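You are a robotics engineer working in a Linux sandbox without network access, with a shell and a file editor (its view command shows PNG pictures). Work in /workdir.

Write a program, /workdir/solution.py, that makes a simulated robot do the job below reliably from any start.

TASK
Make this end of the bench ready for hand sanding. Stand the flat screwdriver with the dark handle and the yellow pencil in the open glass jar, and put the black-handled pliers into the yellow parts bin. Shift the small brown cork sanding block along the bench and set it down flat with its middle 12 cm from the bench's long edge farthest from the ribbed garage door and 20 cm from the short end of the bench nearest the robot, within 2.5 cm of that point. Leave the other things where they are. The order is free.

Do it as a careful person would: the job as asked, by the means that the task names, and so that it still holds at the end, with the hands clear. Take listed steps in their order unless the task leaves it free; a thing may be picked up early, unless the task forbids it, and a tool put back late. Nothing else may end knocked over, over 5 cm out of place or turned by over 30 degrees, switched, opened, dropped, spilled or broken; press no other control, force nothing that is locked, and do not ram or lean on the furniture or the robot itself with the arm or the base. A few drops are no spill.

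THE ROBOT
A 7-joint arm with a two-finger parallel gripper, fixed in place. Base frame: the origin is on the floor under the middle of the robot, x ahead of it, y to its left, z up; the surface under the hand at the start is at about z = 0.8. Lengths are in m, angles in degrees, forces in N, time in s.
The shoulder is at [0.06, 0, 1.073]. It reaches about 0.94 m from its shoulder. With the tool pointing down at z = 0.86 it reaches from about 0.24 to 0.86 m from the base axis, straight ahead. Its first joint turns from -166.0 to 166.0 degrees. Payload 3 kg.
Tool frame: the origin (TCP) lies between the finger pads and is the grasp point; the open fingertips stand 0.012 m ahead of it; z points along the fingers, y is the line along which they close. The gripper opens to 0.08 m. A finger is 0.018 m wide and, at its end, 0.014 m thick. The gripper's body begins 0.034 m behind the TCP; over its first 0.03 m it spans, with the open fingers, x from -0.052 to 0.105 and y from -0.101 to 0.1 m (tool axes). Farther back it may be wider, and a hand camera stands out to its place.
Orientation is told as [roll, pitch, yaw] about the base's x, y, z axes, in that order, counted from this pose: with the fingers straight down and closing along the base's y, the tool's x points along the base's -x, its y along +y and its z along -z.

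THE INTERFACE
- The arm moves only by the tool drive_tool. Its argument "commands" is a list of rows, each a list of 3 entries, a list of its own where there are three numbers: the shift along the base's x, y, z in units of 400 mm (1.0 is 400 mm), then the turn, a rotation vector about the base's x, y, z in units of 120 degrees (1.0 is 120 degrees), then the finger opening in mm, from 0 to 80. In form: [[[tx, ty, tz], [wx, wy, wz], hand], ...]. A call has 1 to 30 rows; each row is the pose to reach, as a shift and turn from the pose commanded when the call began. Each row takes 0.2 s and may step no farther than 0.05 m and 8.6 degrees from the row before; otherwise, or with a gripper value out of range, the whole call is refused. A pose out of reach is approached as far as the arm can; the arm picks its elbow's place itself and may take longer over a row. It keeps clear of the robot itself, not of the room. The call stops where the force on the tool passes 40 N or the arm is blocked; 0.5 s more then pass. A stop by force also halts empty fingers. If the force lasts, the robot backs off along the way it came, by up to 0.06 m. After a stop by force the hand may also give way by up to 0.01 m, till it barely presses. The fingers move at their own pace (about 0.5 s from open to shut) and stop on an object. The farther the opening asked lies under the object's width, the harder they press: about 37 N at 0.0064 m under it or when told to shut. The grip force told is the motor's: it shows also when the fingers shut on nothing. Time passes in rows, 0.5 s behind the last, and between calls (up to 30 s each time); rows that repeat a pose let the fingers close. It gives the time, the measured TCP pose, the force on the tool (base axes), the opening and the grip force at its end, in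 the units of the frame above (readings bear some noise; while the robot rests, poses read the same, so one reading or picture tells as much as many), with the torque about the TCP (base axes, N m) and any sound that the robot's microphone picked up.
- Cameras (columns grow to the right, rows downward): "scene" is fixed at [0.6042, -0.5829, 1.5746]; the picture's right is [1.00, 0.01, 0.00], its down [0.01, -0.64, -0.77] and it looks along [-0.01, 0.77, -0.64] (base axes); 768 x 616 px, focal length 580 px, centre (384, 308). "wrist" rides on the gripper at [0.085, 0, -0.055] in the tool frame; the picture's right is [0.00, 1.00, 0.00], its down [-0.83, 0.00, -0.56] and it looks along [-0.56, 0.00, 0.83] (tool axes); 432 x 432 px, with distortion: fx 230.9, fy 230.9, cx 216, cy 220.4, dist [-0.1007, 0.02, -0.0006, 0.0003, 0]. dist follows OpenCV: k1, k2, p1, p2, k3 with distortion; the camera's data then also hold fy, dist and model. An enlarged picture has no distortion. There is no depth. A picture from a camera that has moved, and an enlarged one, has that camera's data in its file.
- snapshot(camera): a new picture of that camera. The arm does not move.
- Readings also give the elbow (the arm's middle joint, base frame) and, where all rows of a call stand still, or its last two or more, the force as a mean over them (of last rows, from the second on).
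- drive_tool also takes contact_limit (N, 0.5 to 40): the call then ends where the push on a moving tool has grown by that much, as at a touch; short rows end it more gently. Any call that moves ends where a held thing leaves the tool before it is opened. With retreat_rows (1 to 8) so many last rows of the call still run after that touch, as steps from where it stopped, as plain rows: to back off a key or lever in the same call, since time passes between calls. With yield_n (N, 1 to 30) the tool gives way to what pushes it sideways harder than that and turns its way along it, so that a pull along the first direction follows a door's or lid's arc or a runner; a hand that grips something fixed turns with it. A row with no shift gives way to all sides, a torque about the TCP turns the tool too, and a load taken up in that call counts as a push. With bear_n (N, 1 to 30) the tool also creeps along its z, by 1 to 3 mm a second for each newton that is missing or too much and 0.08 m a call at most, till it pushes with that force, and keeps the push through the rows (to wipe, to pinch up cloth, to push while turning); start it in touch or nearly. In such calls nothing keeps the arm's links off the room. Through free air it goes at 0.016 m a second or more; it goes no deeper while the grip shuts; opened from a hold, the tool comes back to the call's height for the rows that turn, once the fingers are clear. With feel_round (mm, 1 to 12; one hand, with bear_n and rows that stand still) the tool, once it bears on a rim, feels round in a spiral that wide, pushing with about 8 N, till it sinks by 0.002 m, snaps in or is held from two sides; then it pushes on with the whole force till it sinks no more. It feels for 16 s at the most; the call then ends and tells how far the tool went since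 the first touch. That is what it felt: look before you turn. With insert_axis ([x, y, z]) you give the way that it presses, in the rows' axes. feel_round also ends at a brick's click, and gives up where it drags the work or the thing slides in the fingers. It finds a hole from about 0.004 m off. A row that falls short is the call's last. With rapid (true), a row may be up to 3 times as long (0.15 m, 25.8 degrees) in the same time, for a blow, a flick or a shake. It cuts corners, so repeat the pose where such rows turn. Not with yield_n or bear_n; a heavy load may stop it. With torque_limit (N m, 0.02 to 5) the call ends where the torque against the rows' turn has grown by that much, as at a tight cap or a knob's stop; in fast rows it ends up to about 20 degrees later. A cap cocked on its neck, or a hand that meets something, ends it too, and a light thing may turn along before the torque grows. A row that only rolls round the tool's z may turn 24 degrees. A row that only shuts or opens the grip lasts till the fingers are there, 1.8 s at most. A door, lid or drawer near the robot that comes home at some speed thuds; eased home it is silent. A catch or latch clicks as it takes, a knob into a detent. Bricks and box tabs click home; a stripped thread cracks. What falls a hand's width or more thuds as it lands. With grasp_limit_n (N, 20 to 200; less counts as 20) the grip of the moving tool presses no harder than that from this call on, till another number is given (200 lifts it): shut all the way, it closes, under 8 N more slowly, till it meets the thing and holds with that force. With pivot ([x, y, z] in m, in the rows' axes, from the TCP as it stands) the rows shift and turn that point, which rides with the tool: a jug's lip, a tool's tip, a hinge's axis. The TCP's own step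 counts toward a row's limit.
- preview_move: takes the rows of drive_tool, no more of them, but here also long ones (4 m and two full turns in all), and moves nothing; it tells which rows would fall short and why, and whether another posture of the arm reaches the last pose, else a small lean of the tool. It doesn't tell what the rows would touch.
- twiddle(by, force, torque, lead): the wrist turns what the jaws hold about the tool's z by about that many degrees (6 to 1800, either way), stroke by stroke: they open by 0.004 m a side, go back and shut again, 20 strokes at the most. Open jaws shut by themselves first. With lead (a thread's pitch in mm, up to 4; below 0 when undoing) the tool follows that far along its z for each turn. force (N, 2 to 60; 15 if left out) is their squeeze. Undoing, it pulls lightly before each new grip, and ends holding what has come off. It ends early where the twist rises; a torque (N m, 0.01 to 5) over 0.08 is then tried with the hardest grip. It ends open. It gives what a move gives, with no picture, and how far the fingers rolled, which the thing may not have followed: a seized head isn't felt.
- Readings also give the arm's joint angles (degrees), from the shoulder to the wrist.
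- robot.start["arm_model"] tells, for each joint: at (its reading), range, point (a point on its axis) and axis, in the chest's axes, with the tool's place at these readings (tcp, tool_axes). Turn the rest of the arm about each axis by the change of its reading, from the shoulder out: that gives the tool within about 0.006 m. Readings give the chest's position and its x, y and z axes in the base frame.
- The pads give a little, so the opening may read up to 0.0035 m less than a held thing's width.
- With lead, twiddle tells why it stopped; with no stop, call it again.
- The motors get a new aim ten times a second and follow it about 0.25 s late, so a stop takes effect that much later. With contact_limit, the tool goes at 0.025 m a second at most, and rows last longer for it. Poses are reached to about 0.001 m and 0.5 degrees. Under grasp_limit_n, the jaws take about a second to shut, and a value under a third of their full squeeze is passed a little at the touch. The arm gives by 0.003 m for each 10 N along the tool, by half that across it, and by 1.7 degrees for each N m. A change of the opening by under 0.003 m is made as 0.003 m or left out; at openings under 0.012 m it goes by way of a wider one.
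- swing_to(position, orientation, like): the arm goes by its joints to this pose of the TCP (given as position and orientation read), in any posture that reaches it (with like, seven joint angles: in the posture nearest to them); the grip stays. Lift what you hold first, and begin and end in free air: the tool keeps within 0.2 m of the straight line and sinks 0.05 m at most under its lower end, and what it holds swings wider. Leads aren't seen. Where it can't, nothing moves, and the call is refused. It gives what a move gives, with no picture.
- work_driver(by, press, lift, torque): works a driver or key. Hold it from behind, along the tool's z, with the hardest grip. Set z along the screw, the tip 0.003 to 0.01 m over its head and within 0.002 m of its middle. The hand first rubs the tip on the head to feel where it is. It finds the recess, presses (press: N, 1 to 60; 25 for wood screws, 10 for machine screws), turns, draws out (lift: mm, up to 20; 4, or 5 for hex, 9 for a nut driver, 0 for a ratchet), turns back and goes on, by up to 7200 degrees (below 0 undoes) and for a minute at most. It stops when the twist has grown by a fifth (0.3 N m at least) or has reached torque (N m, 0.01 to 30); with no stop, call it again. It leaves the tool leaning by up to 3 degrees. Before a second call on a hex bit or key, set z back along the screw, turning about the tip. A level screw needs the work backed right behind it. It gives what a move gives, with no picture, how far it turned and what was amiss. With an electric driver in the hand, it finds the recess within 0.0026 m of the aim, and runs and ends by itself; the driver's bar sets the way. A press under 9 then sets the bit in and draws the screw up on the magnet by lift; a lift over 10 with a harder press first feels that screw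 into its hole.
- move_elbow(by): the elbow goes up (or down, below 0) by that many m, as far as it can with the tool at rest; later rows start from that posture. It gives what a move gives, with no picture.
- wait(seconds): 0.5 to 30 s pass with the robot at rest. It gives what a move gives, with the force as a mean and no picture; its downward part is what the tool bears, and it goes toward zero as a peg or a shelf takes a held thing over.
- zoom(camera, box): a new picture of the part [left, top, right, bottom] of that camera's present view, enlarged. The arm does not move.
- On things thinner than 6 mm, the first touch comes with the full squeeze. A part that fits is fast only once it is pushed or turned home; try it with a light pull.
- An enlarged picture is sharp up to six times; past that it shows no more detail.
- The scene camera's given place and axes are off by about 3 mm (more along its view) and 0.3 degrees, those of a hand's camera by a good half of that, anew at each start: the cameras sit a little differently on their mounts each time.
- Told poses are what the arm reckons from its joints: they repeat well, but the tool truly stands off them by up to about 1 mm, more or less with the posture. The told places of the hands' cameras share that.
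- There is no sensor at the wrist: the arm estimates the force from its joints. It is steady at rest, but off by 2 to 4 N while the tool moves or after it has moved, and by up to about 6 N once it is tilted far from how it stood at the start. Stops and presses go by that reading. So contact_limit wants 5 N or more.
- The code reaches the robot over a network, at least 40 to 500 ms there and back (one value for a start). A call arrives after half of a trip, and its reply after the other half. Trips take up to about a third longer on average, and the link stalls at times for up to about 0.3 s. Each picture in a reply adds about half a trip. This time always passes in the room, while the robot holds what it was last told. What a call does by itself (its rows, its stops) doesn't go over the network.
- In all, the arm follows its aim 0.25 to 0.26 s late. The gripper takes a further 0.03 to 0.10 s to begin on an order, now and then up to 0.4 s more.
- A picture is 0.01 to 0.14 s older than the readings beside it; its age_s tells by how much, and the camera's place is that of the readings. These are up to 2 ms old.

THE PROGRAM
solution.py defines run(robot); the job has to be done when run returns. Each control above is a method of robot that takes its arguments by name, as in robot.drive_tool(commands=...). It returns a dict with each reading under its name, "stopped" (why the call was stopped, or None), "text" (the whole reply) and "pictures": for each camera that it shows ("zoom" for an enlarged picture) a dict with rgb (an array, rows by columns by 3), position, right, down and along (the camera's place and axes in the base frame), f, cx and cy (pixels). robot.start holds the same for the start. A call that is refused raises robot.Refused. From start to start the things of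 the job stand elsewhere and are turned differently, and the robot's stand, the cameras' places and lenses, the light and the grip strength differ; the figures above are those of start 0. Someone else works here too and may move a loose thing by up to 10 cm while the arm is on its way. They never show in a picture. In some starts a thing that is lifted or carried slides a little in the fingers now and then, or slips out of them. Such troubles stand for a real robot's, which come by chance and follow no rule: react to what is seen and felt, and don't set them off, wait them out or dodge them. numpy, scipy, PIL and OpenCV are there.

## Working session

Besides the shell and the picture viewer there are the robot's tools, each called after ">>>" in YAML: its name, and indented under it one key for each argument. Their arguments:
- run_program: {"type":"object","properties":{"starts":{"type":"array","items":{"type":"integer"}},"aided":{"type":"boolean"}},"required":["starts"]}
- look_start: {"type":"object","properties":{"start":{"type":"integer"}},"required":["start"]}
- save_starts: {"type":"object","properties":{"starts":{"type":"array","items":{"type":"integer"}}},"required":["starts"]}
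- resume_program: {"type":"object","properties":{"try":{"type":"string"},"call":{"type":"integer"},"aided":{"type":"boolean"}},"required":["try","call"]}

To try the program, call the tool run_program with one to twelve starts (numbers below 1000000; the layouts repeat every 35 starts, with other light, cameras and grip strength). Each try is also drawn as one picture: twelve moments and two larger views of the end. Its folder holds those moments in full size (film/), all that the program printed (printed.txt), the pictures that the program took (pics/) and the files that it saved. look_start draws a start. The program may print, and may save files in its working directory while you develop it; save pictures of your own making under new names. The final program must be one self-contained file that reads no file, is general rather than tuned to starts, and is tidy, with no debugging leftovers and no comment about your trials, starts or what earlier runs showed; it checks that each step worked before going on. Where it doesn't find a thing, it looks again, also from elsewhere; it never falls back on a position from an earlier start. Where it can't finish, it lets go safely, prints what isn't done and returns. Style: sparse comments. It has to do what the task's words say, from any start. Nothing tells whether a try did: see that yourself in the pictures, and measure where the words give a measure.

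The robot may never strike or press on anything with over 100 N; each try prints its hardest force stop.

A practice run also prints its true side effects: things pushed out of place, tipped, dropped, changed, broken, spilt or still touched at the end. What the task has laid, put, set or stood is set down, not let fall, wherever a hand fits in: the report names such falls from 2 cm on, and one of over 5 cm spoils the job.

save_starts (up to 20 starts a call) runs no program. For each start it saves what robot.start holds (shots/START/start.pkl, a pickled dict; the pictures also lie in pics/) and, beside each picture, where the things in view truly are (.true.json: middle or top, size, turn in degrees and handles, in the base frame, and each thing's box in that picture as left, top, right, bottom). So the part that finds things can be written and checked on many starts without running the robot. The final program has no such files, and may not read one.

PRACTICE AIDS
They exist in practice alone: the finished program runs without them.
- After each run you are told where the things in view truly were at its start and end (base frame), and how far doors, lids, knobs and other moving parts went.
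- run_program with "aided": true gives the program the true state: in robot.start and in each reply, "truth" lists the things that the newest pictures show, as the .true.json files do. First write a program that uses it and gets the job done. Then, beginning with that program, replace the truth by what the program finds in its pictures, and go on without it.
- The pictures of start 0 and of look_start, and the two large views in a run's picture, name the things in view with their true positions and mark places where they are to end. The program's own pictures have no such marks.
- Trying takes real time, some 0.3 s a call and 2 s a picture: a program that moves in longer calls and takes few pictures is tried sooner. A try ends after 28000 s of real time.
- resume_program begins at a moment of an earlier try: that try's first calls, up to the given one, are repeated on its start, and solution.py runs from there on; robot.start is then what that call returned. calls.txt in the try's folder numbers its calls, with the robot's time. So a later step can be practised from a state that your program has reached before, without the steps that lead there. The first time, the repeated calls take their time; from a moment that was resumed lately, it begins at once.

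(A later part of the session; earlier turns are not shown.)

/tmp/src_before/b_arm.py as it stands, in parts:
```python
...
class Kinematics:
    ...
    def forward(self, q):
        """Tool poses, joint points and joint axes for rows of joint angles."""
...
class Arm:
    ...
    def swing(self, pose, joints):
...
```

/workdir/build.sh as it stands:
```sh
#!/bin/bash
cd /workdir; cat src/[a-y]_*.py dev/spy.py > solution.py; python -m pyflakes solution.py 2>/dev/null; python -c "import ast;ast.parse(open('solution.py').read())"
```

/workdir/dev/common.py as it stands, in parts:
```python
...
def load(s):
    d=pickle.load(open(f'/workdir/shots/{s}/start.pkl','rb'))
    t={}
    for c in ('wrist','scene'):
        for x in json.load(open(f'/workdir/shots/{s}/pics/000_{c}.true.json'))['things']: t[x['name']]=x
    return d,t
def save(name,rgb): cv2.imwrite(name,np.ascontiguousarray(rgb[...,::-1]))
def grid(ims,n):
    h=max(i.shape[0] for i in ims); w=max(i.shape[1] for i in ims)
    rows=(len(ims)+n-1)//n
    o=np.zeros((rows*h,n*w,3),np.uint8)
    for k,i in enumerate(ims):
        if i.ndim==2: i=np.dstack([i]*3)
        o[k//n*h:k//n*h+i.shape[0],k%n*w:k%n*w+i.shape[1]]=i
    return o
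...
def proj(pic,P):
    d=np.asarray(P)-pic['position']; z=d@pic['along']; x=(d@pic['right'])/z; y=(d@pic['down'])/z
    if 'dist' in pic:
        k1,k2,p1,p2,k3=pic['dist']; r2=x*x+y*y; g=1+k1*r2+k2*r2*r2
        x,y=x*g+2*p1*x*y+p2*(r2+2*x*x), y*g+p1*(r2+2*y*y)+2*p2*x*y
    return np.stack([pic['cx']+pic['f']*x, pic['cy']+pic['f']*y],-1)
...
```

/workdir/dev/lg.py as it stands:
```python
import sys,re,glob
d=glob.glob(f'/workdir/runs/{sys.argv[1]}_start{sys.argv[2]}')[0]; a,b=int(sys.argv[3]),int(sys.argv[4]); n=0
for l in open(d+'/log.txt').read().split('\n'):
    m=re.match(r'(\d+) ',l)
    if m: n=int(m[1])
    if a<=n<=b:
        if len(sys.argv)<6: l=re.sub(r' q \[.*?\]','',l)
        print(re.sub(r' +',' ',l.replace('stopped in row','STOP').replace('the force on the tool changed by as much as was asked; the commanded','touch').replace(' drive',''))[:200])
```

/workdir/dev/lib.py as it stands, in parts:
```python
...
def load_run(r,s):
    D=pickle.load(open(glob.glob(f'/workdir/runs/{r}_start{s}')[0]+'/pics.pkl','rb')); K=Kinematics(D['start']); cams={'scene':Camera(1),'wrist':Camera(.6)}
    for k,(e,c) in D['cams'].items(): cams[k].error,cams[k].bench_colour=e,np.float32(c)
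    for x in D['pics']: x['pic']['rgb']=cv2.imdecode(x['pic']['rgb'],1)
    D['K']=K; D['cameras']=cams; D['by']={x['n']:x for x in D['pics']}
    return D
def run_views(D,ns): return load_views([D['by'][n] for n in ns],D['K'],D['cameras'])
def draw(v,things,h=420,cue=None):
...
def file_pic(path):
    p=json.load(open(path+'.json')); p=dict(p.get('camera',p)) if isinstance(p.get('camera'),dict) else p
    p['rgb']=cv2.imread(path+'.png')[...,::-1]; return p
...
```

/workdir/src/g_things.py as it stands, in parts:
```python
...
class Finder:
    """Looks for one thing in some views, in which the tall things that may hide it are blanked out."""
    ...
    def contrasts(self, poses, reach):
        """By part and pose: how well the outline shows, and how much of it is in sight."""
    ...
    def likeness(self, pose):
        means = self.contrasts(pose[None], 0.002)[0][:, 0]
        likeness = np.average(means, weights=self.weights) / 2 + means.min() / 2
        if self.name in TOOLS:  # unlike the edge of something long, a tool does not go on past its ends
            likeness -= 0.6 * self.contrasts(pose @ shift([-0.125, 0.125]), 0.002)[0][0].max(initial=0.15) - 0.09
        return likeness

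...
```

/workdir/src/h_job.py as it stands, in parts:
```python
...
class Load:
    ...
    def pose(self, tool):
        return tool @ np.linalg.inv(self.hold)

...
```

>>> resume_program:
  try: "017_start96"
  call: 2
  aided: true

```text
start 96: the program ran to its end; ended at 6 s after 6 calls; force stops 0; side effects: none; picture: runs/019_start96/film.png
truly, at the start (base frame, m): flat screwdriver middle [0.164, 0.569, 0.813], turned -123.0 degrees; brush jar middle [0.371, 0.764, 0.879], turned -33.0 degrees; pencil middle [0.289, 0.609, 0.804], turned -77.0 degrees; pliers middle [0.146, 0.343, 0.808], turned 90.0 degrees; parts bin middle [0.737, 0.528, 0.862], turned -121.0 degrees; sanding block middle [0.191, 0.778, 0.815], turned -90.0 degrees
truly, at the end (base frame, m): flat screwdriver middle [0.164, 0.569, 0.813], turned -123.0 degrees; brush jar middle [0.371, 0.764, 0.879], turned -33.0 degrees; pencil middle [0.289, 0.609, 0.804], turned -77.0 degrees; pliers middle [0.146, 0.343, 0.808], turned 90.0 degrees; parts bin middle [0.737, 0.528, 0.862], turned -121.0 degrees; sanding block middle [0.191, 0.778, 0.815], turned -90.0 degrees
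start 0.4 [-0.131  0.389  1.197] [ 40. -49.  53. 121.  37.  93.  83.] elbow [-0.142, -0.0812, 1.3171] None | 
every row is in reach
every row is in reach
time: 1.6
position: [-0.1305, 0.3891, 1.1966]
orientation: [0.0, 0.0, -0.1]
wrist_force: [-0.1, -0.1, -0.2]
ft_torque: [0.03, 0.0, -0.03]
opening: 0.0799
grasp_force: 0.1
joint angles: [39.5, -49.3, 52.8, 121.2, 37.3, 93.2, 82.6]
elbow: [-0.142, -0.0812, 1.3171]
out of reach, approached as far as the arm can: row 1
chest position: [-0.0, 0.0, 1.073]
chest axes: [[1.0, 0.0, 0.0], [0.0, 1.0, 0.0], [0.0, 0.0, 1.0]]
elbow 1.6 [-0.13   0.389  1.197] [ 40. -49.  53. 121.  37.  93.  83.] elbow [-0.142, -0.0812, 1.3171] None | 
elbow 2.6 [-0.13   0.389  1.197] [ 40. -49.  53. 121.  37.  93.  83.] elbow [-0.142, -0.0812, 1.3171] None | 
x 5.0 [-0.059  0.389  1.197] [ -3. -90.  44. 120.  62. 129.  47.] elbow [-0.2519, 0.0722, 1.1339] None | 
elbow 6.0 [-0.06   0.389  1.197] [ -3. -90.  44. 120.  62. 129.  47.] elbow [-0.2532, 0.0719, 1.134] None |
```

```bash
cd /workdir/dev; cat > t_pole.py <<'E'
from lib import *
p=file_pic('/workdir/runs/014_start87/pics/001_scene')
def ray(p,u,v): return np.array(p['along'])+np.array(p['right'])*(u-p['cx'])/p['f']+np.array(p['down'])*(v-p['cy'])/p['f']
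k=616/720
for nm,(u,v) in dict(pole=(465,288),base=(348,310)).items():
    r=ray(p,u*k,v*k); print(nm,[ (np.array(p['position'])+r*(z-p['position'][2])/r[2]).round(3) for z in (.74,.76)])
ims=[]
for s in (27,31,22,16,12,10):
    d,t=load(s); ims.append(cv2.resize(d['pictures']['scene']['rgb'],None,fx=.65,fy=.65))
for f in ('017_start96/pics/000_scene','017_start96/pics/000_wrist','017_start92/pics/000_scene'):
    ims.append(cv2.resize(np.ascontiguousarray(file_pic('/workdir/runs/'+f)['rgb']),None,fx=.65,fy=.65))
save('/workdir/v.png',(255*(grid(ims,3)/255)**.7).astype(np.uint8))
E
python3 t_pole.py
```

```text
pole [array([-0.143,  0.172,  0.74 ]), array([-0.112,  0.187,  0.76 ])]
base [array([0.044, 0.002, 0.74 ]), array([0.071, 0.02 , 0.76 ])]
```

View /workdir/v.png

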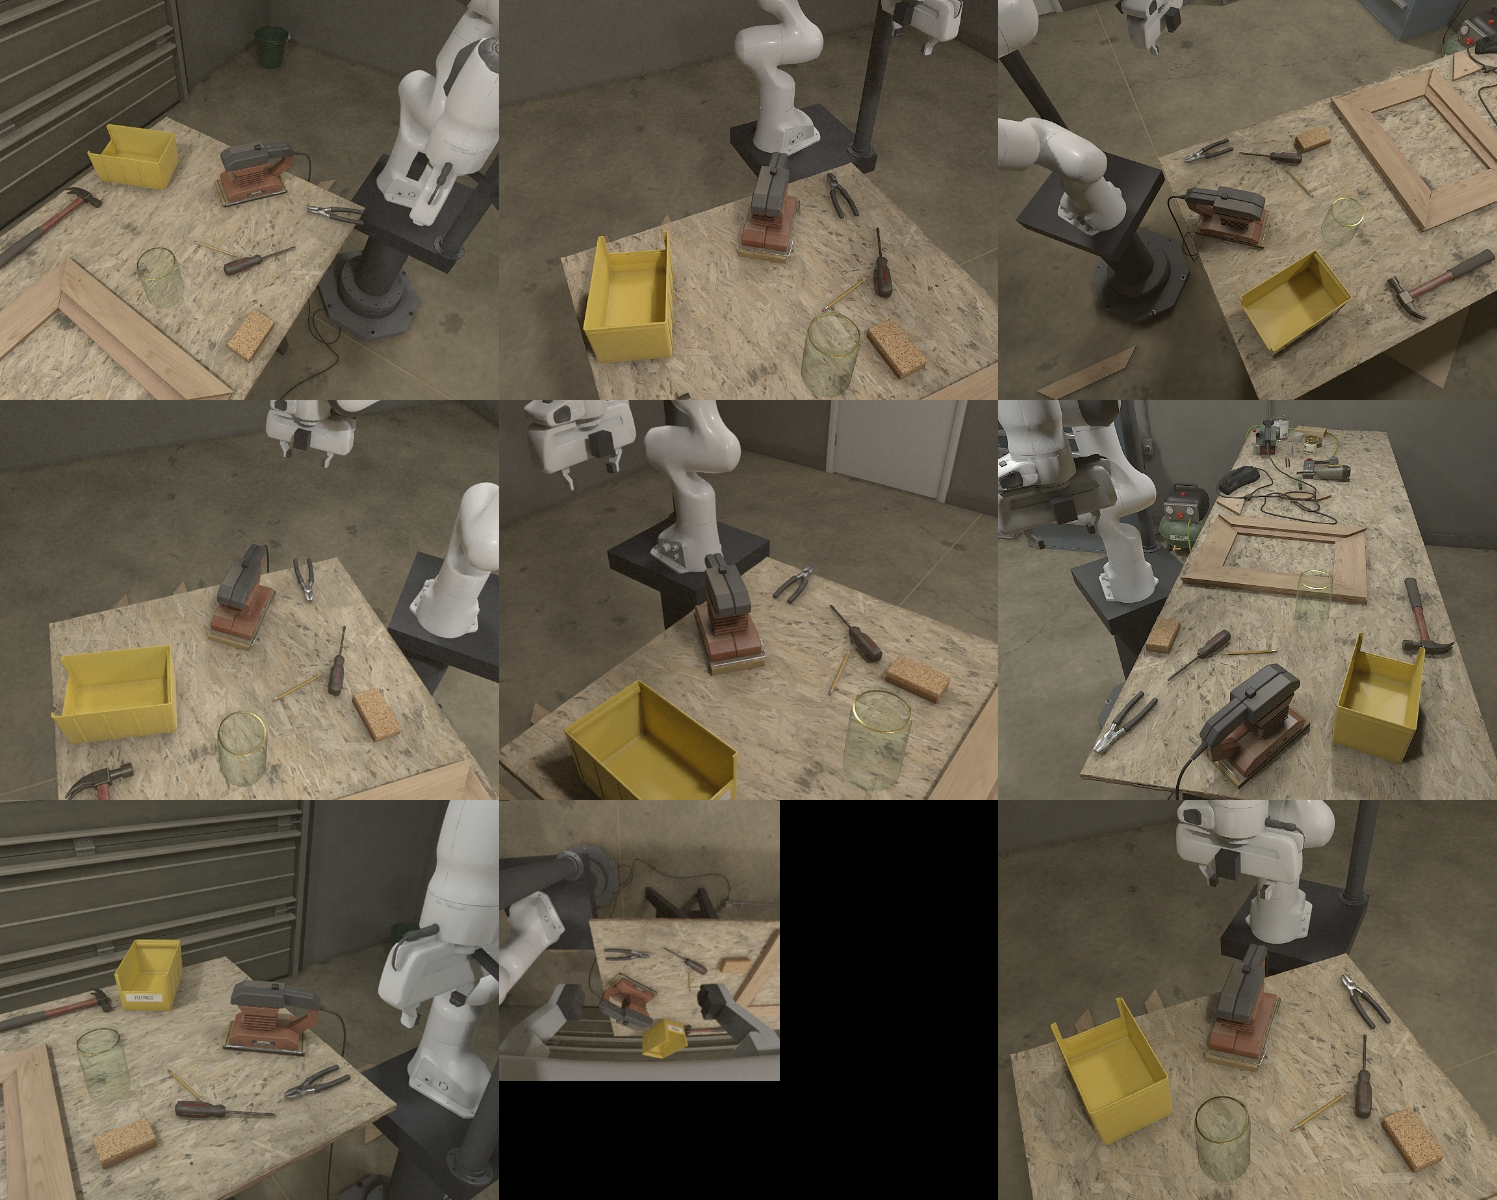

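```bash
cd /workdir/dev; cat > t_pole.py <<'E'
from lib import *
def ray(p,u,v): return np.array(p['along'])+np.array(p['right'])*(u-p['cx'])/p['f']+np.array(p['down'])*(v-p['cy'])/p['f']
p=load(31)[0]['pictures']['scene']; r=ray(p,(862-499)/.65,163/.65); print((np.array(p['position'])+r*(.74-p['position'][2])/r[2]).round(3))
C=[]
for f in glob.glob('/workdir/shots/*/pics/000_scene.png')+glob.glob('/workdir/runs/01[1-7]*/pics/*_wrist.png'):
    q=json.load(open(f[:-4]+'.json')); q={k:np.array(v) if isinstance(v,list) else v for k,v in q.items() if k!='dist'}
    zs=np.arange(.75,2.1,.05); P=np.c_[np.full(len(zs),-.12),np.full(len(zs),.17),zs]; uv=proj(q,P); ok=((P-q['position'])@q['along']>.1)&(uv>0).all(1)&(uv<[2*q['cx'],2*q['cy']*(.6 if 'wrist' in f else 1)]).all(1)
    if ok.any(): C.append((zs[ok].max(),f))
C.sort(reverse=True); print(C[:8]); ims=[]
for z,f in C[:6]:
    q=file_pic(f[:-4]); im=(255*(q['rgb']/255)**.7).astype(np.uint8).copy(); q={k:np.array(v) if isinstance(v,list) else v for k,v in q.items()}
    for z in np.arange(.8,2,.1):
        u=proj(q,np.array([-.12,.17,z])); cv2.putText(im,f'-{z:.1f}',tuple(int(x) for x in u.clip(-999,999)),0,.45,(0,255,0))
    ims.append(cv2.resize(im,None,fx=432/im.shape[0],fy=432/im.shape[0]))
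save('/workdir/v.png',grid(ims,3))
E
python3 t_pole.py
```

```text
[-0.132  0.224  0.74 ]
[(np.float64(1.6000000000000008), '/workdir/shots/17/pics/000_scene.png'), (np.float64(1.4000000000000006), '/workdir/shots/7/pics/000_scene.png'), (np.float64(1.4000000000000006), '/workdir/shots/25/pics/000_scene.png'), (np.float64(1.3000000000000005), '/workdir/shots/4/pics/000_scene.png'), (np.float64(1.3000000000000005), '/workdir/shots/32/pics/000_scene.png'), (np.float64(1.3000000000000005), '/workdir/shots/30/pics/000_scene.png'), (np.float64(1.3000000000000005), '/workdir/shots/1/pics/000_scene.png'), (np.float64(1.3000000000000005), '/workdir/runs/017_start93/pics/173_wrist.png')]
```

View /workdir/v.png

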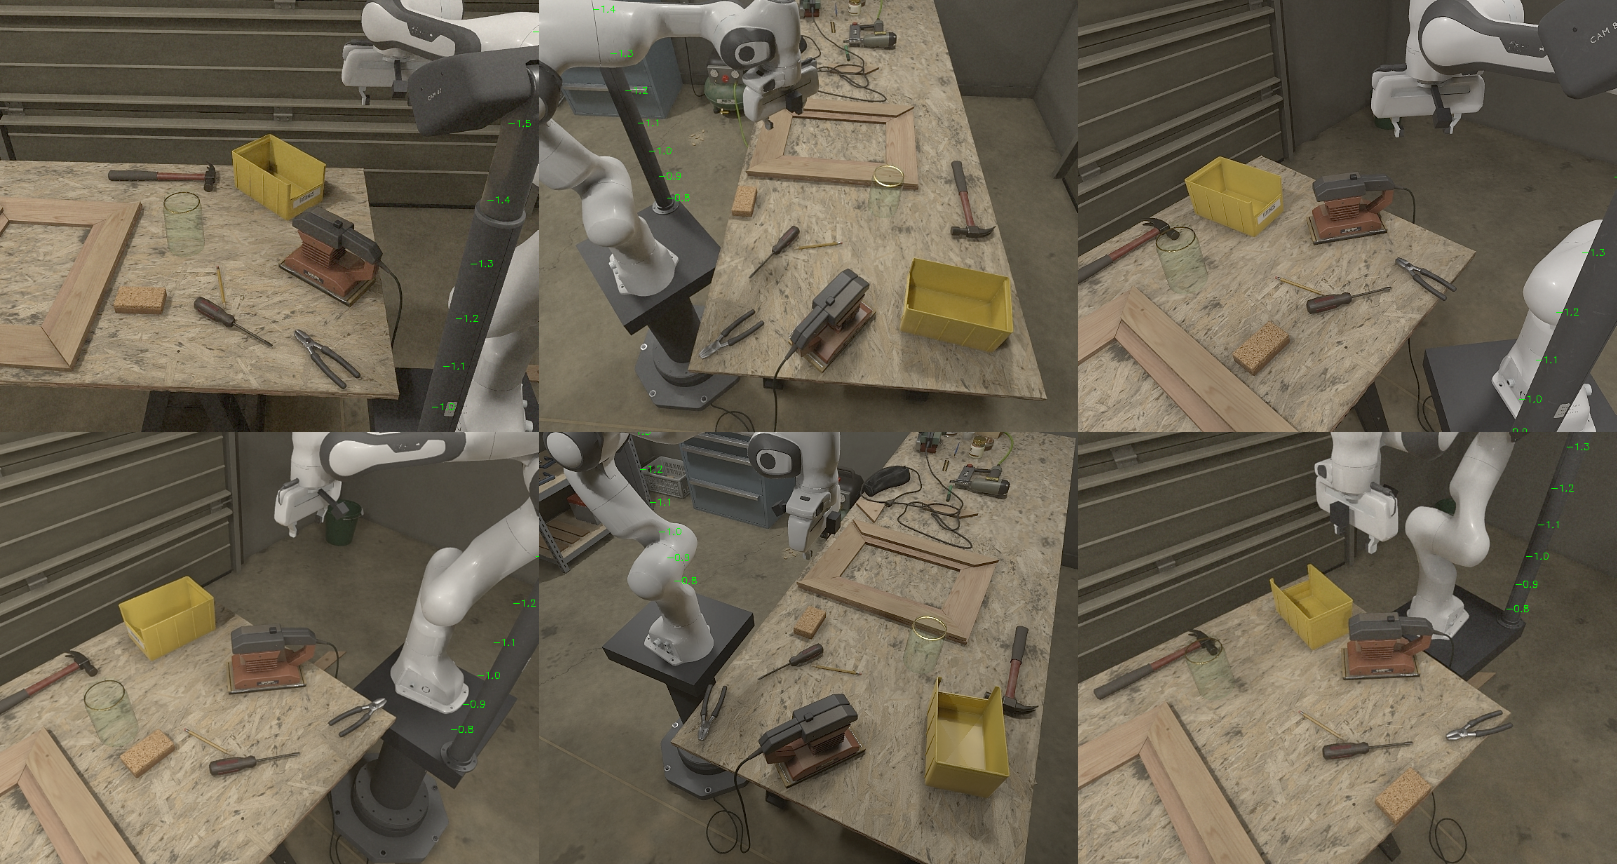

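```bash
cd /workdir; cat src/a_head.py src/b_arm.py > solution.py; cat >> solution.py <<'E'

def run(robot):
    arm=Arm(robot); K=arm.kinematics
    def show(tag,r): print(tag,np.round(arm.pose[:3,3],2),np.round(np.degrees(arm.joints)),str(r)[:120],flush=True)
    def to(q):
        q=np.radians(q); pose=K.forward(q[None])[0][0]; r=arm.swing(pose,q); show(f'to {np.degrees(q).round()} {pose[:3,3].round(2)}:',r); return r
    show('start',None)
    home=[60,-20,0,115,0,85,60]
    if not to(home): return
    q=np.degrees(arm.joints)
    for elbow in (80,50,25):
        q[3]=elbow; to(q)
        if not to(home): return
    q[1]=0; to(q)
    q[0]=60;q[2]=0; to(q)
    to(home)
E
cd dev; python3 - <<'E'
from lib import *
def ray(p,u,v): return np.array(p['along'])+np.array(p['right'])*(u-p['cx'])/p['f']+np.array(p['down'])*(v-p['cy'])/p['f']
p=file_pic('/workdir/runs/017_start96/pics/000_wrist'); r=ray(p,138,95); print((np.array(p['position'])+r*(.74-p['position'][2])/r[2]).round(3))
D=load_run('017',96); K=D['K']; print(K.forward(np.radians([D['start']['joint angles']]))[1][0].round(3))
E
```

```text
[-0.164  0.236  0.74 ]
[[ 0.06   0.     1.073]
 [ 0.06   0.     1.073]
 [-0.125 -0.152  1.279]
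 [-0.142 -0.081  1.317]
 [-0.142  0.302  1.403]
 [-0.142  0.302  1.403]
 [-0.13   0.389  1.296]]
```

>>> resume_program:
  try: "017_start96"
  call: 2
  aided: true

```text
start 96: the program ran to its end; ended at 8 s after 5 calls; force stops 0; side effects: none; picture: runs/020_start96/film.png
truly, at the start (base frame, m): flat screwdriver middle [0.164, 0.569, 0.813], turned -123.0 degrees; brush jar middle [0.371, 0.764, 0.879], turned -33.0 degrees; pencil middle [0.289, 0.609, 0.804], turned -77.0 degrees; pliers middle [0.146, 0.343, 0.808], turned 90.0 degrees; parts bin middle [0.737, 0.528, 0.862], turned -121.0 degrees; sanding block middle [0.191, 0.778, 0.815], turned -90.0 degrees
truly, at the end (base frame, m): flat screwdriver middle [0.164, 0.569, 0.813], turned -123.0 degrees; brush jar middle [0.371, 0.764, 0.879], turned -33.0 degrees; pencil middle [0.289, 0.609, 0.804], turned -77.0 degrees; pliers middle [0.146, 0.343, 0.808], turned 90.0 degrees; parts bin middle [0.737, 0.528, 0.862], turned -121.0 degrees; sanding block middle [0.191, 0.778, 0.815], turned -90.0 degrees; sheet sander switch middle [0.331, 0.337, 0.969], slid to 0.0 (shut 0.0, open 0.01); sheet sander middle [0.325, 0.33, 0.883], turned 52.0 degrees; rear paper clamp middle [0.27, 0.297, 0.819], turned to -0.0 degrees (shut 0.0, open 70.0); front paper clamp middle [0.381, 0.44, 0.819], turned to -0.0 degrees (shut 0.0, open 70.0)
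truly, parts that move: sheet sander switch slides from 0 (shut) to 10 (open) mm: 0 at the start, 0 to 0 on the way, 0 at the end; rear paper clamp turns from 0 (shut) to 70 (open) degrees: -0 at the start, -0 to -0 on the way, -0 at the end; front paper clamp turns from 0 (shut) to 70 (open) degrees: -0 at the start, -0 to -0 on the way, -0 at the end
start [-0.13  0.39  1.2 ] [ 40. -49.  53. 121.  37.  93.  83.] None
to [ 60. -20.   0. 115.   0.  85.  60.] [0.28 0.39 1.24]: [-0.13  0.39  1.2 ] [ 40. -49.  53. 121.  37.  93.  83.] it found no way there; nothing moved
to [ 40. -49.  53.  80.  37.  93.  83.] [-0.33  0.34  1.45]: [-0.34  0.34  1.45] [ 40. -50.  53.  80.  37.  93.  83.] None
to [ 60. -20.   0. 115.   0.  85.  60.] [0.28 0.39 1.24]: [-0.34  0.34  1.45] [ 40. -50.  53.  80.  37.  93.  83.] it found no way there; nothing moved
to [ 40. -49.  53.  50.  37.  93.  83.] [-0.46  0.18  1.58]: [-0.46  0.18  1.58] [ 40. -49.  54.  50.  36.  93.  83.] None
to [ 60. -20.   0. 115.   0.  85.  60.] [0.28 0.39 1.24]: [0.28 0.39 1.24] [ 60. -20.  -0. 115.   0.  85.  60.] None
```

>>> resume_program:
  try: "017_start96"
  call: 6
  aided: true

```text
start 96: the program ran to its end; ended at 22 s after 10 calls; force stops 0; side effects: none; picture: runs/021_start96/film.png
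truly, at the start (base frame, m): flat screwdriver middle [0.164, 0.569, 0.813], turned -123.0 degrees; brush jar middle [0.371, 0.764, 0.879], turned -33.0 degrees; pencil middle [0.289, 0.609, 0.804], turned -77.0 degrees; pliers middle [0.146, 0.343, 0.808], turned 90.0 degrees; parts bin middle [0.737, 0.528, 0.862], turned -121.0 degrees; sanding block middle [0.191, 0.778, 0.815], turned -90.0 degrees
truly, at the end (base frame, m): flat screwdriver middle [0.164, 0.569, 0.813], turned -123.0 degrees; brush jar middle [0.371, 0.764, 0.879], turned -33.0 degrees; pencil middle [0.289, 0.609, 0.804], turned -77.0 degrees; pliers middle [0.146, 0.343, 0.808], turned 90.0 degrees; parts bin middle [0.737, 0.528, 0.862], turned -121.0 degrees; sanding block middle [0.191, 0.778, 0.815], turned -90.0 degrees; sheet sander switch middle [0.331, 0.337, 0.969], slid to 0.0 (shut 0.0, open 0.01); sheet sander middle [0.325, 0.33, 0.883], turned 52.0 degrees; rear paper clamp middle [0.27, 0.297, 0.819], turned to -0.0 degrees (shut 0.0, open 70.0); front paper clamp middle [0.381, 0.44, 0.819], turned to -0.0 degrees (shut 0.0, open 70.0)
truly, parts that move: sheet sander switch slides from 0 (shut) to 10 (open) mm: 0 at the start, 0 to 0 on the way, 0 at the end; rear paper clamp turns from 0 (shut) to 70 (open) degrees: -0 at the start, -0 to -0 on the way, -0 at the end; front paper clamp turns from 0 (shut) to 70 (open) degrees: -0 at the start, -0 to -0 on the way, -0 at the end
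start [-0.06  0.44  1.19] [ -6. -84.  50. 113.  66. 125.  47.] None
to [ 60. -20.   0. 115.   0.  85.  60.] [0.28 0.39 1.24]: [-0.06  0.44  1.19] [ -6. -84.  50. 113.  66. 125.  47.] it found no way there; nothing moved
to [ -6. -84.  50.  80.  66. 125.  47.] [-0.24  0.48  1.23]: [-0.24  0.48  1.23] [  8. -60.  72.  83.  41. 107.  59.] None
to [ 60. -20.   0. 115.   0.  85.  60.] [0.28 0.39 1.24]: [-0.24  0.48  1.23] [  8. -60.  72.  83.  41. 107.  59.] it found no way there; nothing moved
to [ -6. -84.  50.  50.  66. 125.  47.] [-0.41  0.45  1.2 ]: [-0.41  0.45  1.2 ] [  2. -67.  82.  53.  34. 113.  55.] None
to [ 60. -20.   0. 115.   0.  85.  60.] [0.28 0.39 1.24]: [-0.41  0.45  1.2 ] [  2. -67.  82.  53.  34. 113.  55.] it found no way there; nothing moved
to [ -6. -84.  50.  25.  66. 125.  47.] [-0.52  0.37  1.14]: [-0.52  0.37  1.14] [ -5. -82.  59.  26.  57. 123.  47.] None
to [ 60. -20.   0. 115.   0.  85.  60.] [0.28 0.39 1.24]: [-0.52  0.37  1.14] [ -5. -82.  59.  26.  57. 123.  47.] it found no way there; nothing moved
to [ -6.   0.  50.  25.  66. 125.  47.] [0.09 0.3  1.69]: [0.09 0.3  1.69] [  7.   1.  39.  24.  64. 125.  48.] None
to [ 60.   0.   0.  25.  66. 125.  47.] [0.   0.3  1.69]: [0.   0.3  1.69] [ 14.   0.  46.  25.  66. 125.  47.] None
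to [ 60. -20.   0. 115.   0.  85.  60.] [0.28 0.39 1.24]: [0.28 0.39 1.24] [ 61. -20.  -1. 115.  -0.  85.  60.] None
```

```bash
cd /workdir/dev; python3 lg.py 017 97 52 64 q | cut -c1-220; python3 - <<'E'
from lib import *
D=load_run('017',96); ns=[x['n'] for x in D['pics'] if 31<=x['n']<=54]; V=run_views(D,ns); th=D['by'][[x['n'] for x in D['pics'] if x['n']>58][0]]['things']
p=th['screwdriver']; f=Finder('screwdriver',V,th); print(ns,f.likeness(p),f.contrasts(p[None],.002))
save('/workdir/v.png',grid([draw(v,{'screwdriver':p},500) for v in (V[0],V[1],V[3],V[5])],2))
E
```

```text
52 move_ 120.4 [0.154, 0.296, 0.995] q [86, -29, -21, 157, 4, 65, -137] F 1.5 op 0.0756 
 see pliers [0.166 0.301 0.808] 23 err [-4. 8.] [0.5 0.47 1.71]
55 126.7 [0.155, 0.296, 0.875] q [90, -11, -24, 162, 13, 43, -148] F 0.0 op 0.0756 
 see pliers [0.165 0.301 0.808] 23 err [-5. 8.] [0.53 0.49 1.8 ]
58 130.2 [0.155, 0.296, 0.827] q [92, 0, -24, 162, 25, 35, -157] F 1.2 op 0.0756 
59 132.6 [0.156, 0.296, 0.815] q [92, 3, -23, 161, 28, 34, -160] F 1.2 op 0.0756 STOP 9: the force on the tool passed its limit at 40 N (the readings are from af 
60 133.5 [0.156, 0.296, 0.816] q [92, 3, -23, 161, 28, 34, -160] F 0.9 op 0.0756 
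63 135.8 [0.156, 0.296, 0.816] q [92, 3, -23, 161, 28, 34, -160] F 0.4 op 0.0521 
64 137.1 [0.156, 0.296, 0.834] q [91, -1, -23, 162, 23, 36, -156] F -1.5 op 0.0521 pliers t1 inhand [14. 8. 3.] 
[35, 36, 41, 42, 47, 48, 53, 54] 0.4513884711693474 (array([[0.45242966],
       [0.45104141]]), array([[1.39178434],
       [2.14197689]]))
```

View /workdir/v.png

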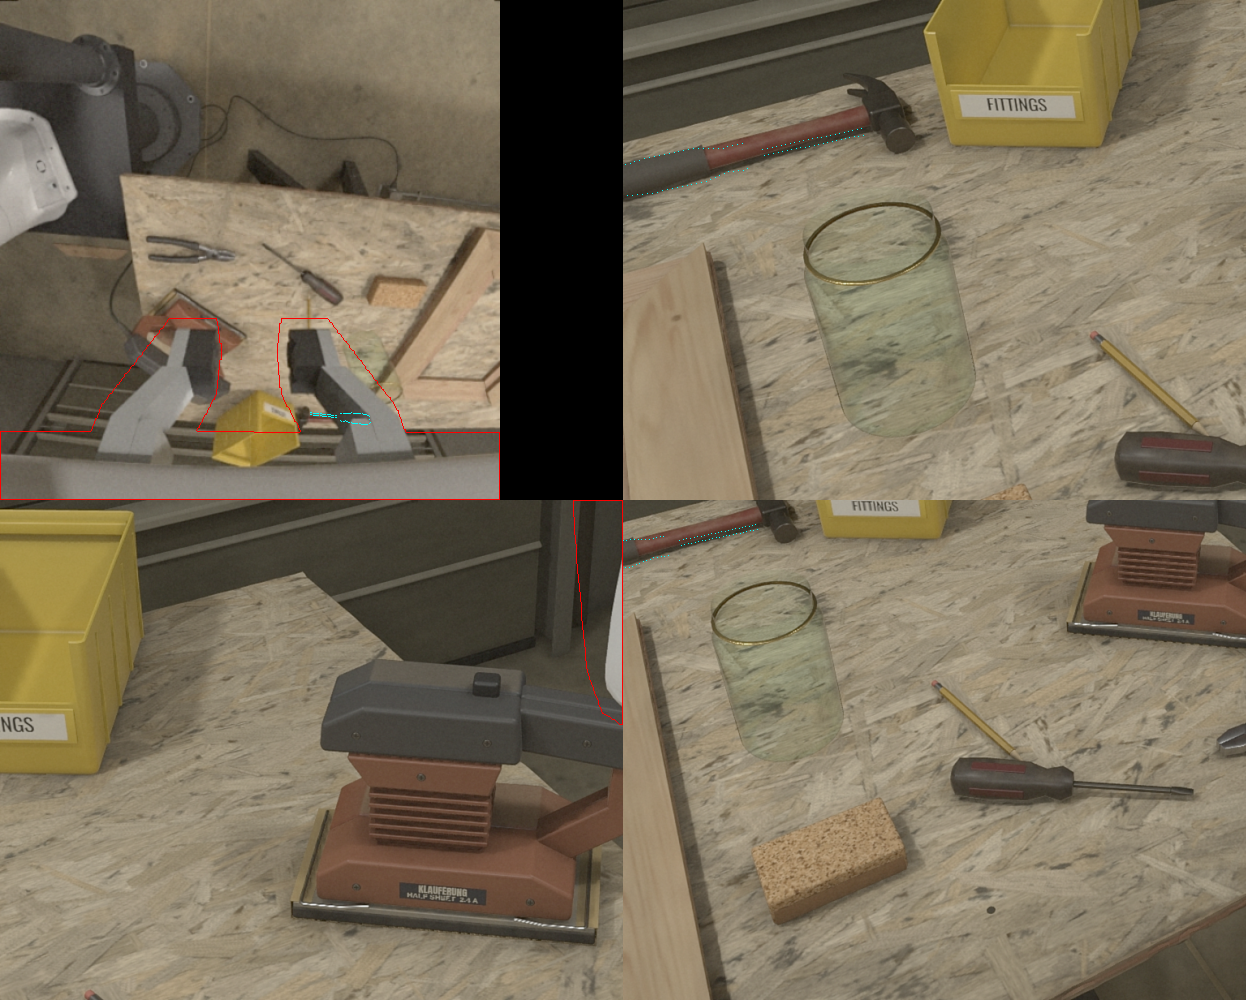

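```bash
cd /workdir && ./build.sh && wc -l src/*.py solution.py && cat src/a_head.py src/b_arm.py
```

```text
    90 src/a_head.py
   162 src/b_arm.py
   126 src/c_shapes.py
   368 src/d_plan.py
   157 src/e_view.py
   154 src/f_bench.py
   255 src/g_things.py
   423 src/h_job.py
  1804 solution.py
  3539 total
"""Tidy the end of the bench: pencil and screwdriver into the jar, pliers into the bin, cork block to its place."""
import contextlib

import cv2
import numpy as np
from scipy import ndimage, optimize, spatial
from scipy.spatial.transform import Rotation

UP = np.array([0.0, 0.0, 1.0])
TOOL_DOWN = np.diag([-1.0, 1.0, -1.0])

BENCH_Z = 0.8
BENCH_WIDTH = 0.84
GOAL_FROM_END, GOAL_FROM_EDGE = 0.20, 0.12
JAR_HEIGHT, JAR_FLOOR, JAR_MOUTH, JAR_RIM, JAR_RADIUS = 0.158, 0.007, 0.041, 0.0428, 0.048
BIN_LENGTH, BIN_WIDTH, BIN_HEIGHT, BIN_LIP, BIN_FLOOR = 0.235, 0.15, 0.125, 0.07, 0.003
BLOCK_LENGTH, BLOCK_WIDTH, BLOCK_HEIGHT = 0.11, 0.062, 0.03


class Trouble(Exception):
    """A step did not work out; the job may try it again."""


# ---------------------------------------------------------------- geometry

def turn(axis, angle):
    """Rigid transforms for turns about the x, y or z axis."""
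    angle = np.asarray(angle, float)
    i, j = {"x": (1, 2), "y": (2, 0), "z": (0, 1)}[axis]
    out = np.tile(np.eye(4), angle.shape + (1, 1))
    out[..., i, i] = out[..., j, j] = np.cos(angle)
    out[..., j, i], out[..., i, j] = np.sin(angle), -np.sin(angle)
    return out


def shift(x=0.0, y=0.0, z=0.0):
    offset = np.stack(np.broadcast_arrays(x, y, z), -1)
    out = np.tile(np.eye(4), offset.shape[:-1] + (1, 1))
    out[..., :3, 3] = offset
    return out


def frame(rotation, position):
    out = np.eye(4)
    out[:3, :3], out[:3, 3] = rotation, position
    return out


def flat(x, y, heading=0.0):
    """Frame on the bench top."""
    return shift(x, y, BENCH_Z) @ turn("z", heading)


def heading(pose):
    return np.arctan2(pose[..., 1, 0], pose[..., 0, 0])


def apply(pose, points):
    return np.asarray(points) @ np.swapaxes(pose[..., :3, :3], -1, -2) + pose[..., None, :3, 3]


def unit(v):
    return v / np.maximum(np.linalg.norm(v, axis=-1, keepdims=True), 1e-9)


def rotvec(a, b):
    """Rotation vector, in base axes, that turns pose a into pose b."""
    return Rotation.from_matrix(b[..., :3, :3] @ np.swapaxes(a[..., :3, :3], -1, -2)).as_rotvec()


def apart(a, b):
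    return np.linalg.norm(b[..., :3, 3] - a[..., :3, 3], axis=-1), np.linalg.norm(rotvec(a, b), axis=-1)


def blend(a, b, t):
    return frame(Rotation.from_rotvec(t * rotvec(a, b)).as_matrix() @ a[:3, :3], (1 - t) * a[:3, 3] + t * b[:3, 3])


def combos(*values):
    return [v.ravel() for v in np.meshgrid(*values, indexing="ij")]


def span(low, high, step):
    return np.linspace(low, high, int(np.ceil(abs(high - low) / step - 1e-6)) + 1)


def circle(count):
    angle = np.arange(count) * 2 * np.pi / count
    return np.c_[np.cos(angle), np.sin(angle), np.zeros(count)]


# ---------------------------------------------------------------- arm

FELL_SHORT = "the arm fell short"
WRIST_BEHIND_TOOL, WRIST_OFF_AXIS = 0.21, 0.088
EASY_STRETCH, FULL_STRETCH = 0.7, 0.711


class Kinematics:
    def __init__(self, start):
        model = start["arm_model"]
        chest = frame(np.array(start["chest axes"]).T, start["chest position"])
        self.points = apply(chest, model["point"])
        self.axes = unit(np.array(model["axis"]) @ chest[:3, :3].T)
        self.tool = chest @ frame(Rotation.from_matrix(np.array(model["tool_axes"]).T).as_matrix(), model["tcp"])
        self.at = np.radians(model["at"])
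        self.low, self.high = np.radians(model["range"]).T
        self.low[3] = np.radians(44)  # the elbow stays short of full stretch
        self.shoulder = self.points[1]

    def forward(self, q):
        """Tool poses, joint points and joint axes for rows of joint angles."""
        pose = np.tile(np.eye(4), (len(q), 1, 1))
        points, axes = [], []
        for point, axis, angle in zip(self.points, self.axes, (q - self.at).T):
            points.append(pose[:, :3, :3] @ point + pose[:, :3, 3])
            axes.append(pose[:, :3, :3] @ axis)
            step = np.tile(np.eye(4), (len(q), 1, 1))
            step[:, :3, :3] = Rotation.from_rotvec(angle[:, None] * axis).as_matrix()
            step[:, :3, 3] = point - step[:, :3, :3] @ point
            pose = pose @ step
        return pose @ self.tool, np.stack(points, 1), np.stack(axes, 1)

    def bearing(self, points):
        return np.arctan2(points[..., 1] - self.shoulder[1], points[..., 0] - self.shoulder[0])

    def stretch(self, poses):
        """The least distance from shoulder to wrist that each pose takes."""
        offset = self.shoulder - poses[..., :3, 3] + WRIST_BEHIND_TOOL * poses[..., :3, 2]
        along = (offset * poses[..., :3, 2]).sum(-1)
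        return np.hypot(along, np.linalg.norm(np.cross(offset, poses[..., :3, 2]), axis=-1) - WRIST_OFF_AXIS)

    def raised(self, poses, heights):
        """The poses higher up, and drawn in where that would overstretch the arm."""
        limit = np.maximum(self.stretch(poses), EASY_STRETCH)
        poses = shift(z=heights) @ poses
        inward = unit((self.shoulder - poses[..., :3, 3]) * [1, 1, 0])
        for _ in range(3):
            poses[..., :3, 3] += inward * np.maximum(0, self.stretch(poses) - limit)[..., None]
        return poses

    def solve(self, poses, seed=None):
        """Elbow-up joint angles for the poses, and how awkward each is (infinite when out of reach)."""
        if seed is None:
            bearing = self.bearing(poses[:, :3, 3] - 0.2 * poses[:, :3, 2])
            r = poses[:, :3, :3] @ TOOL_DOWN
            yaw = np.arctan2(r[:, 1, 0] - r[:, 0, 1], r[:, 0, 0] + r[:, 1, 1])
            middle = (self.low[6] + self.high[6]) / 2
            q = np.tile(np.radians([0.0, 10, 0, 105, 0, 65, 0]), (len(poses), 1))
            q[:, 0], q[:, 6] = bearing, (bearing - yaw - middle + np.pi) % (2 * np.pi) - np.pi + middle
        else:
            q = np.array(np.broadcast_to(seed, (len(poses), 7)))
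        for step in range(36):
            tool, points, axes = self.forward(q)
            error = np.c_[poses[:, :3, 3] - tool[:, :3, 3], 0.3 * rotvec(tool, poses)]
            jacobian = np.concatenate([np.cross(axes, tool[:, None, :3, 3] - points), 0.3 * axes], 2)
            ease = -q * np.array([0, 0, 0.5, 0, 0.08, 0, 0]) * (step < 26)
            error -= np.einsum("nji,nj->ni", jacobian, ease)
            normal = np.swapaxes(jacobian, 1, 2) @ jacobian + 1e-4 * np.eye(6)
            move = ease + (jacobian @ np.linalg.solve(normal, error[..., None]))[..., 0]
            q = np.clip(q + move / np.maximum(1, np.abs(move).max(1, keepdims=True) / 0.3), self.low, self.high)
        distance, angle = apart(self.forward(q)[0], poses)
        room = np.degrees(np.minimum(q - self.low, self.high - q))
        cost = (np.maximum(0, 1 - room / [25, 25, 25, 14, 25, 60, 35]) ** 2 @ [1, 1, 1, 1, 1, 3, 2]
                + 0.2 * q[:, 4] ** 2 + 0.2 * q[:, 2] ** 2)
        reached = (distance < 0.001) & (angle < 0.01) & (np.delete(room, 3, 1).min(1) > 6)
        return q, np.where(reached, cost, np.inf)

    def solids(self, q):
        """Convex hulls round the links, for blanking them out of pictures."""
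        tool, points, axes = (a[0] for a in self.forward(q[None]))
        ball = np.vstack([circle(8), circle(8)[:, [0, 2, 1]], circle(8)[:, [2, 0, 1]]])
        knots = [points[1] - 0.33 * UP, points[1], points[3], points[5], points[6], tool[:3, 3] - 0.14 * tool[:3, 2]]
        radii = (0.11, 0.115, 0.115, 0.1, 0.07, 0.055)
        return [np.vstack([knots[k] + radii[k] * ball, knots[k + 1] + radii[k + 1] * ball]) for k in range(5)]

    def links(self, q):
        """Points on the underside of the wrist and forearm."""
        _, points, axes = self.forward(q)
        elbow, wrist, side = points[:, 3], points[:, 5], axes[:, 5]
        balls = [(wrist + k * side, 0.058) for k in (-0.075, 0, 0.075)]
        balls += [(wrist + t * (elbow - wrist) + k * side, 0.05) for t in (0.25, 0.5, 0.8) for k in (-0.06, 0.06)]
        shell = np.vstack([circle(10), circle(8) * 0.7 - UP * 0.71, -UP])
        return np.concatenate([centre[:, None] + radius * shell for centre, radius in balls], 1)


class Arm:
    def __init__(self, robot):
        self.robot = robot
        self.kinematics = Kinematics(robot.start)
        self.grip = 0.08
        self.read(robot.start)

    def read(self, reply, aim=None):
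        orientation = Rotation.from_euler("xyz", reply["orientation"], degrees=True).as_matrix()
        self.pose = frame(orientation @ TOOL_DOWN, reply["position"])
        self.joints = np.radians(reply["joint angles"])
        self.opening = reply["opening"]
        self.force = np.array(reply["wrist_force"])
        self.aim = self.pose
        if aim is not None and not reply["stopped"] and self.is_at(aim):
            self.aim = aim
        return reply["stopped"]

    def is_at(self, pose):
        distance, angle = apart(self.pose, pose)
        return distance < 0.005 and angle < 0.035

    def rows(self, poses):
        return [[((p[:3, 3] - self.aim[:3, 3]) / 0.4).tolist(), (np.degrees(rotvec(self.aim, p)) / 120).tolist(),
                 float(np.clip(self.grip * 1000, 0, 80))] for p in poses]

    def follow(self, poses, step=0.035, **options):
        """Drive through the poses; gives the reason if the arm stopped early."""
        path, last = [], self.aim
        for pose in poses:
            distance, angle = apart(last, pose)
            count = int(max(distance / step, angle / np.radians(7))) + 1
            path += [blend(last, pose, (k + 1) / count) for k in range(count)]
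            last = pose
        while path:
            part = path[:30]
            part = part[:next((k for k, p in enumerate(part) if apart(self.aim, p)[1] > 2.9), 30)]
            path = path[len(part):]
            stopped = self.read(self.robot.drive_tool(commands=self.rows(part), **options), part[-1])
            if stopped:
                return stopped
            if not self.is_at(part[-1]):
                self.read(self.robot.wait(seconds=0.5), part[-1])
                if not self.is_at(part[-1]):
                    return FELL_SHORT
        return None

    def set_grip(self, opening):
        self.grip = opening
        self.follow([self.aim] * 4)

    def lift_elbow(self, joints):
        """Bring the elbow back up if it has sunk well under where it is in the given posture."""
        planned, now = self.kinematics.forward(np.array([joints, self.joints]))[1][:, 3, 2]
        if now < planned - 0.04:
            self.read(self.robot.move_elbow(by=float(planned - now)), self.aim)

    def swing(self, pose, joints):
        angles = Rotation.from_matrix(pose[:3, :3] @ TOOL_DOWN).as_euler("xyz", degrees=True)
        try:
            reply = self.robot.swing_to(position=pose[:3, 3].tolist(), orientation=angles.tolist(),
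                                        like=np.degrees(joints).tolist())
        except self.robot.Refused as refusal:
            return str(refusal)
        return self.read(reply, pose) or (None if self.is_at(pose) else FELL_SHORT)
```

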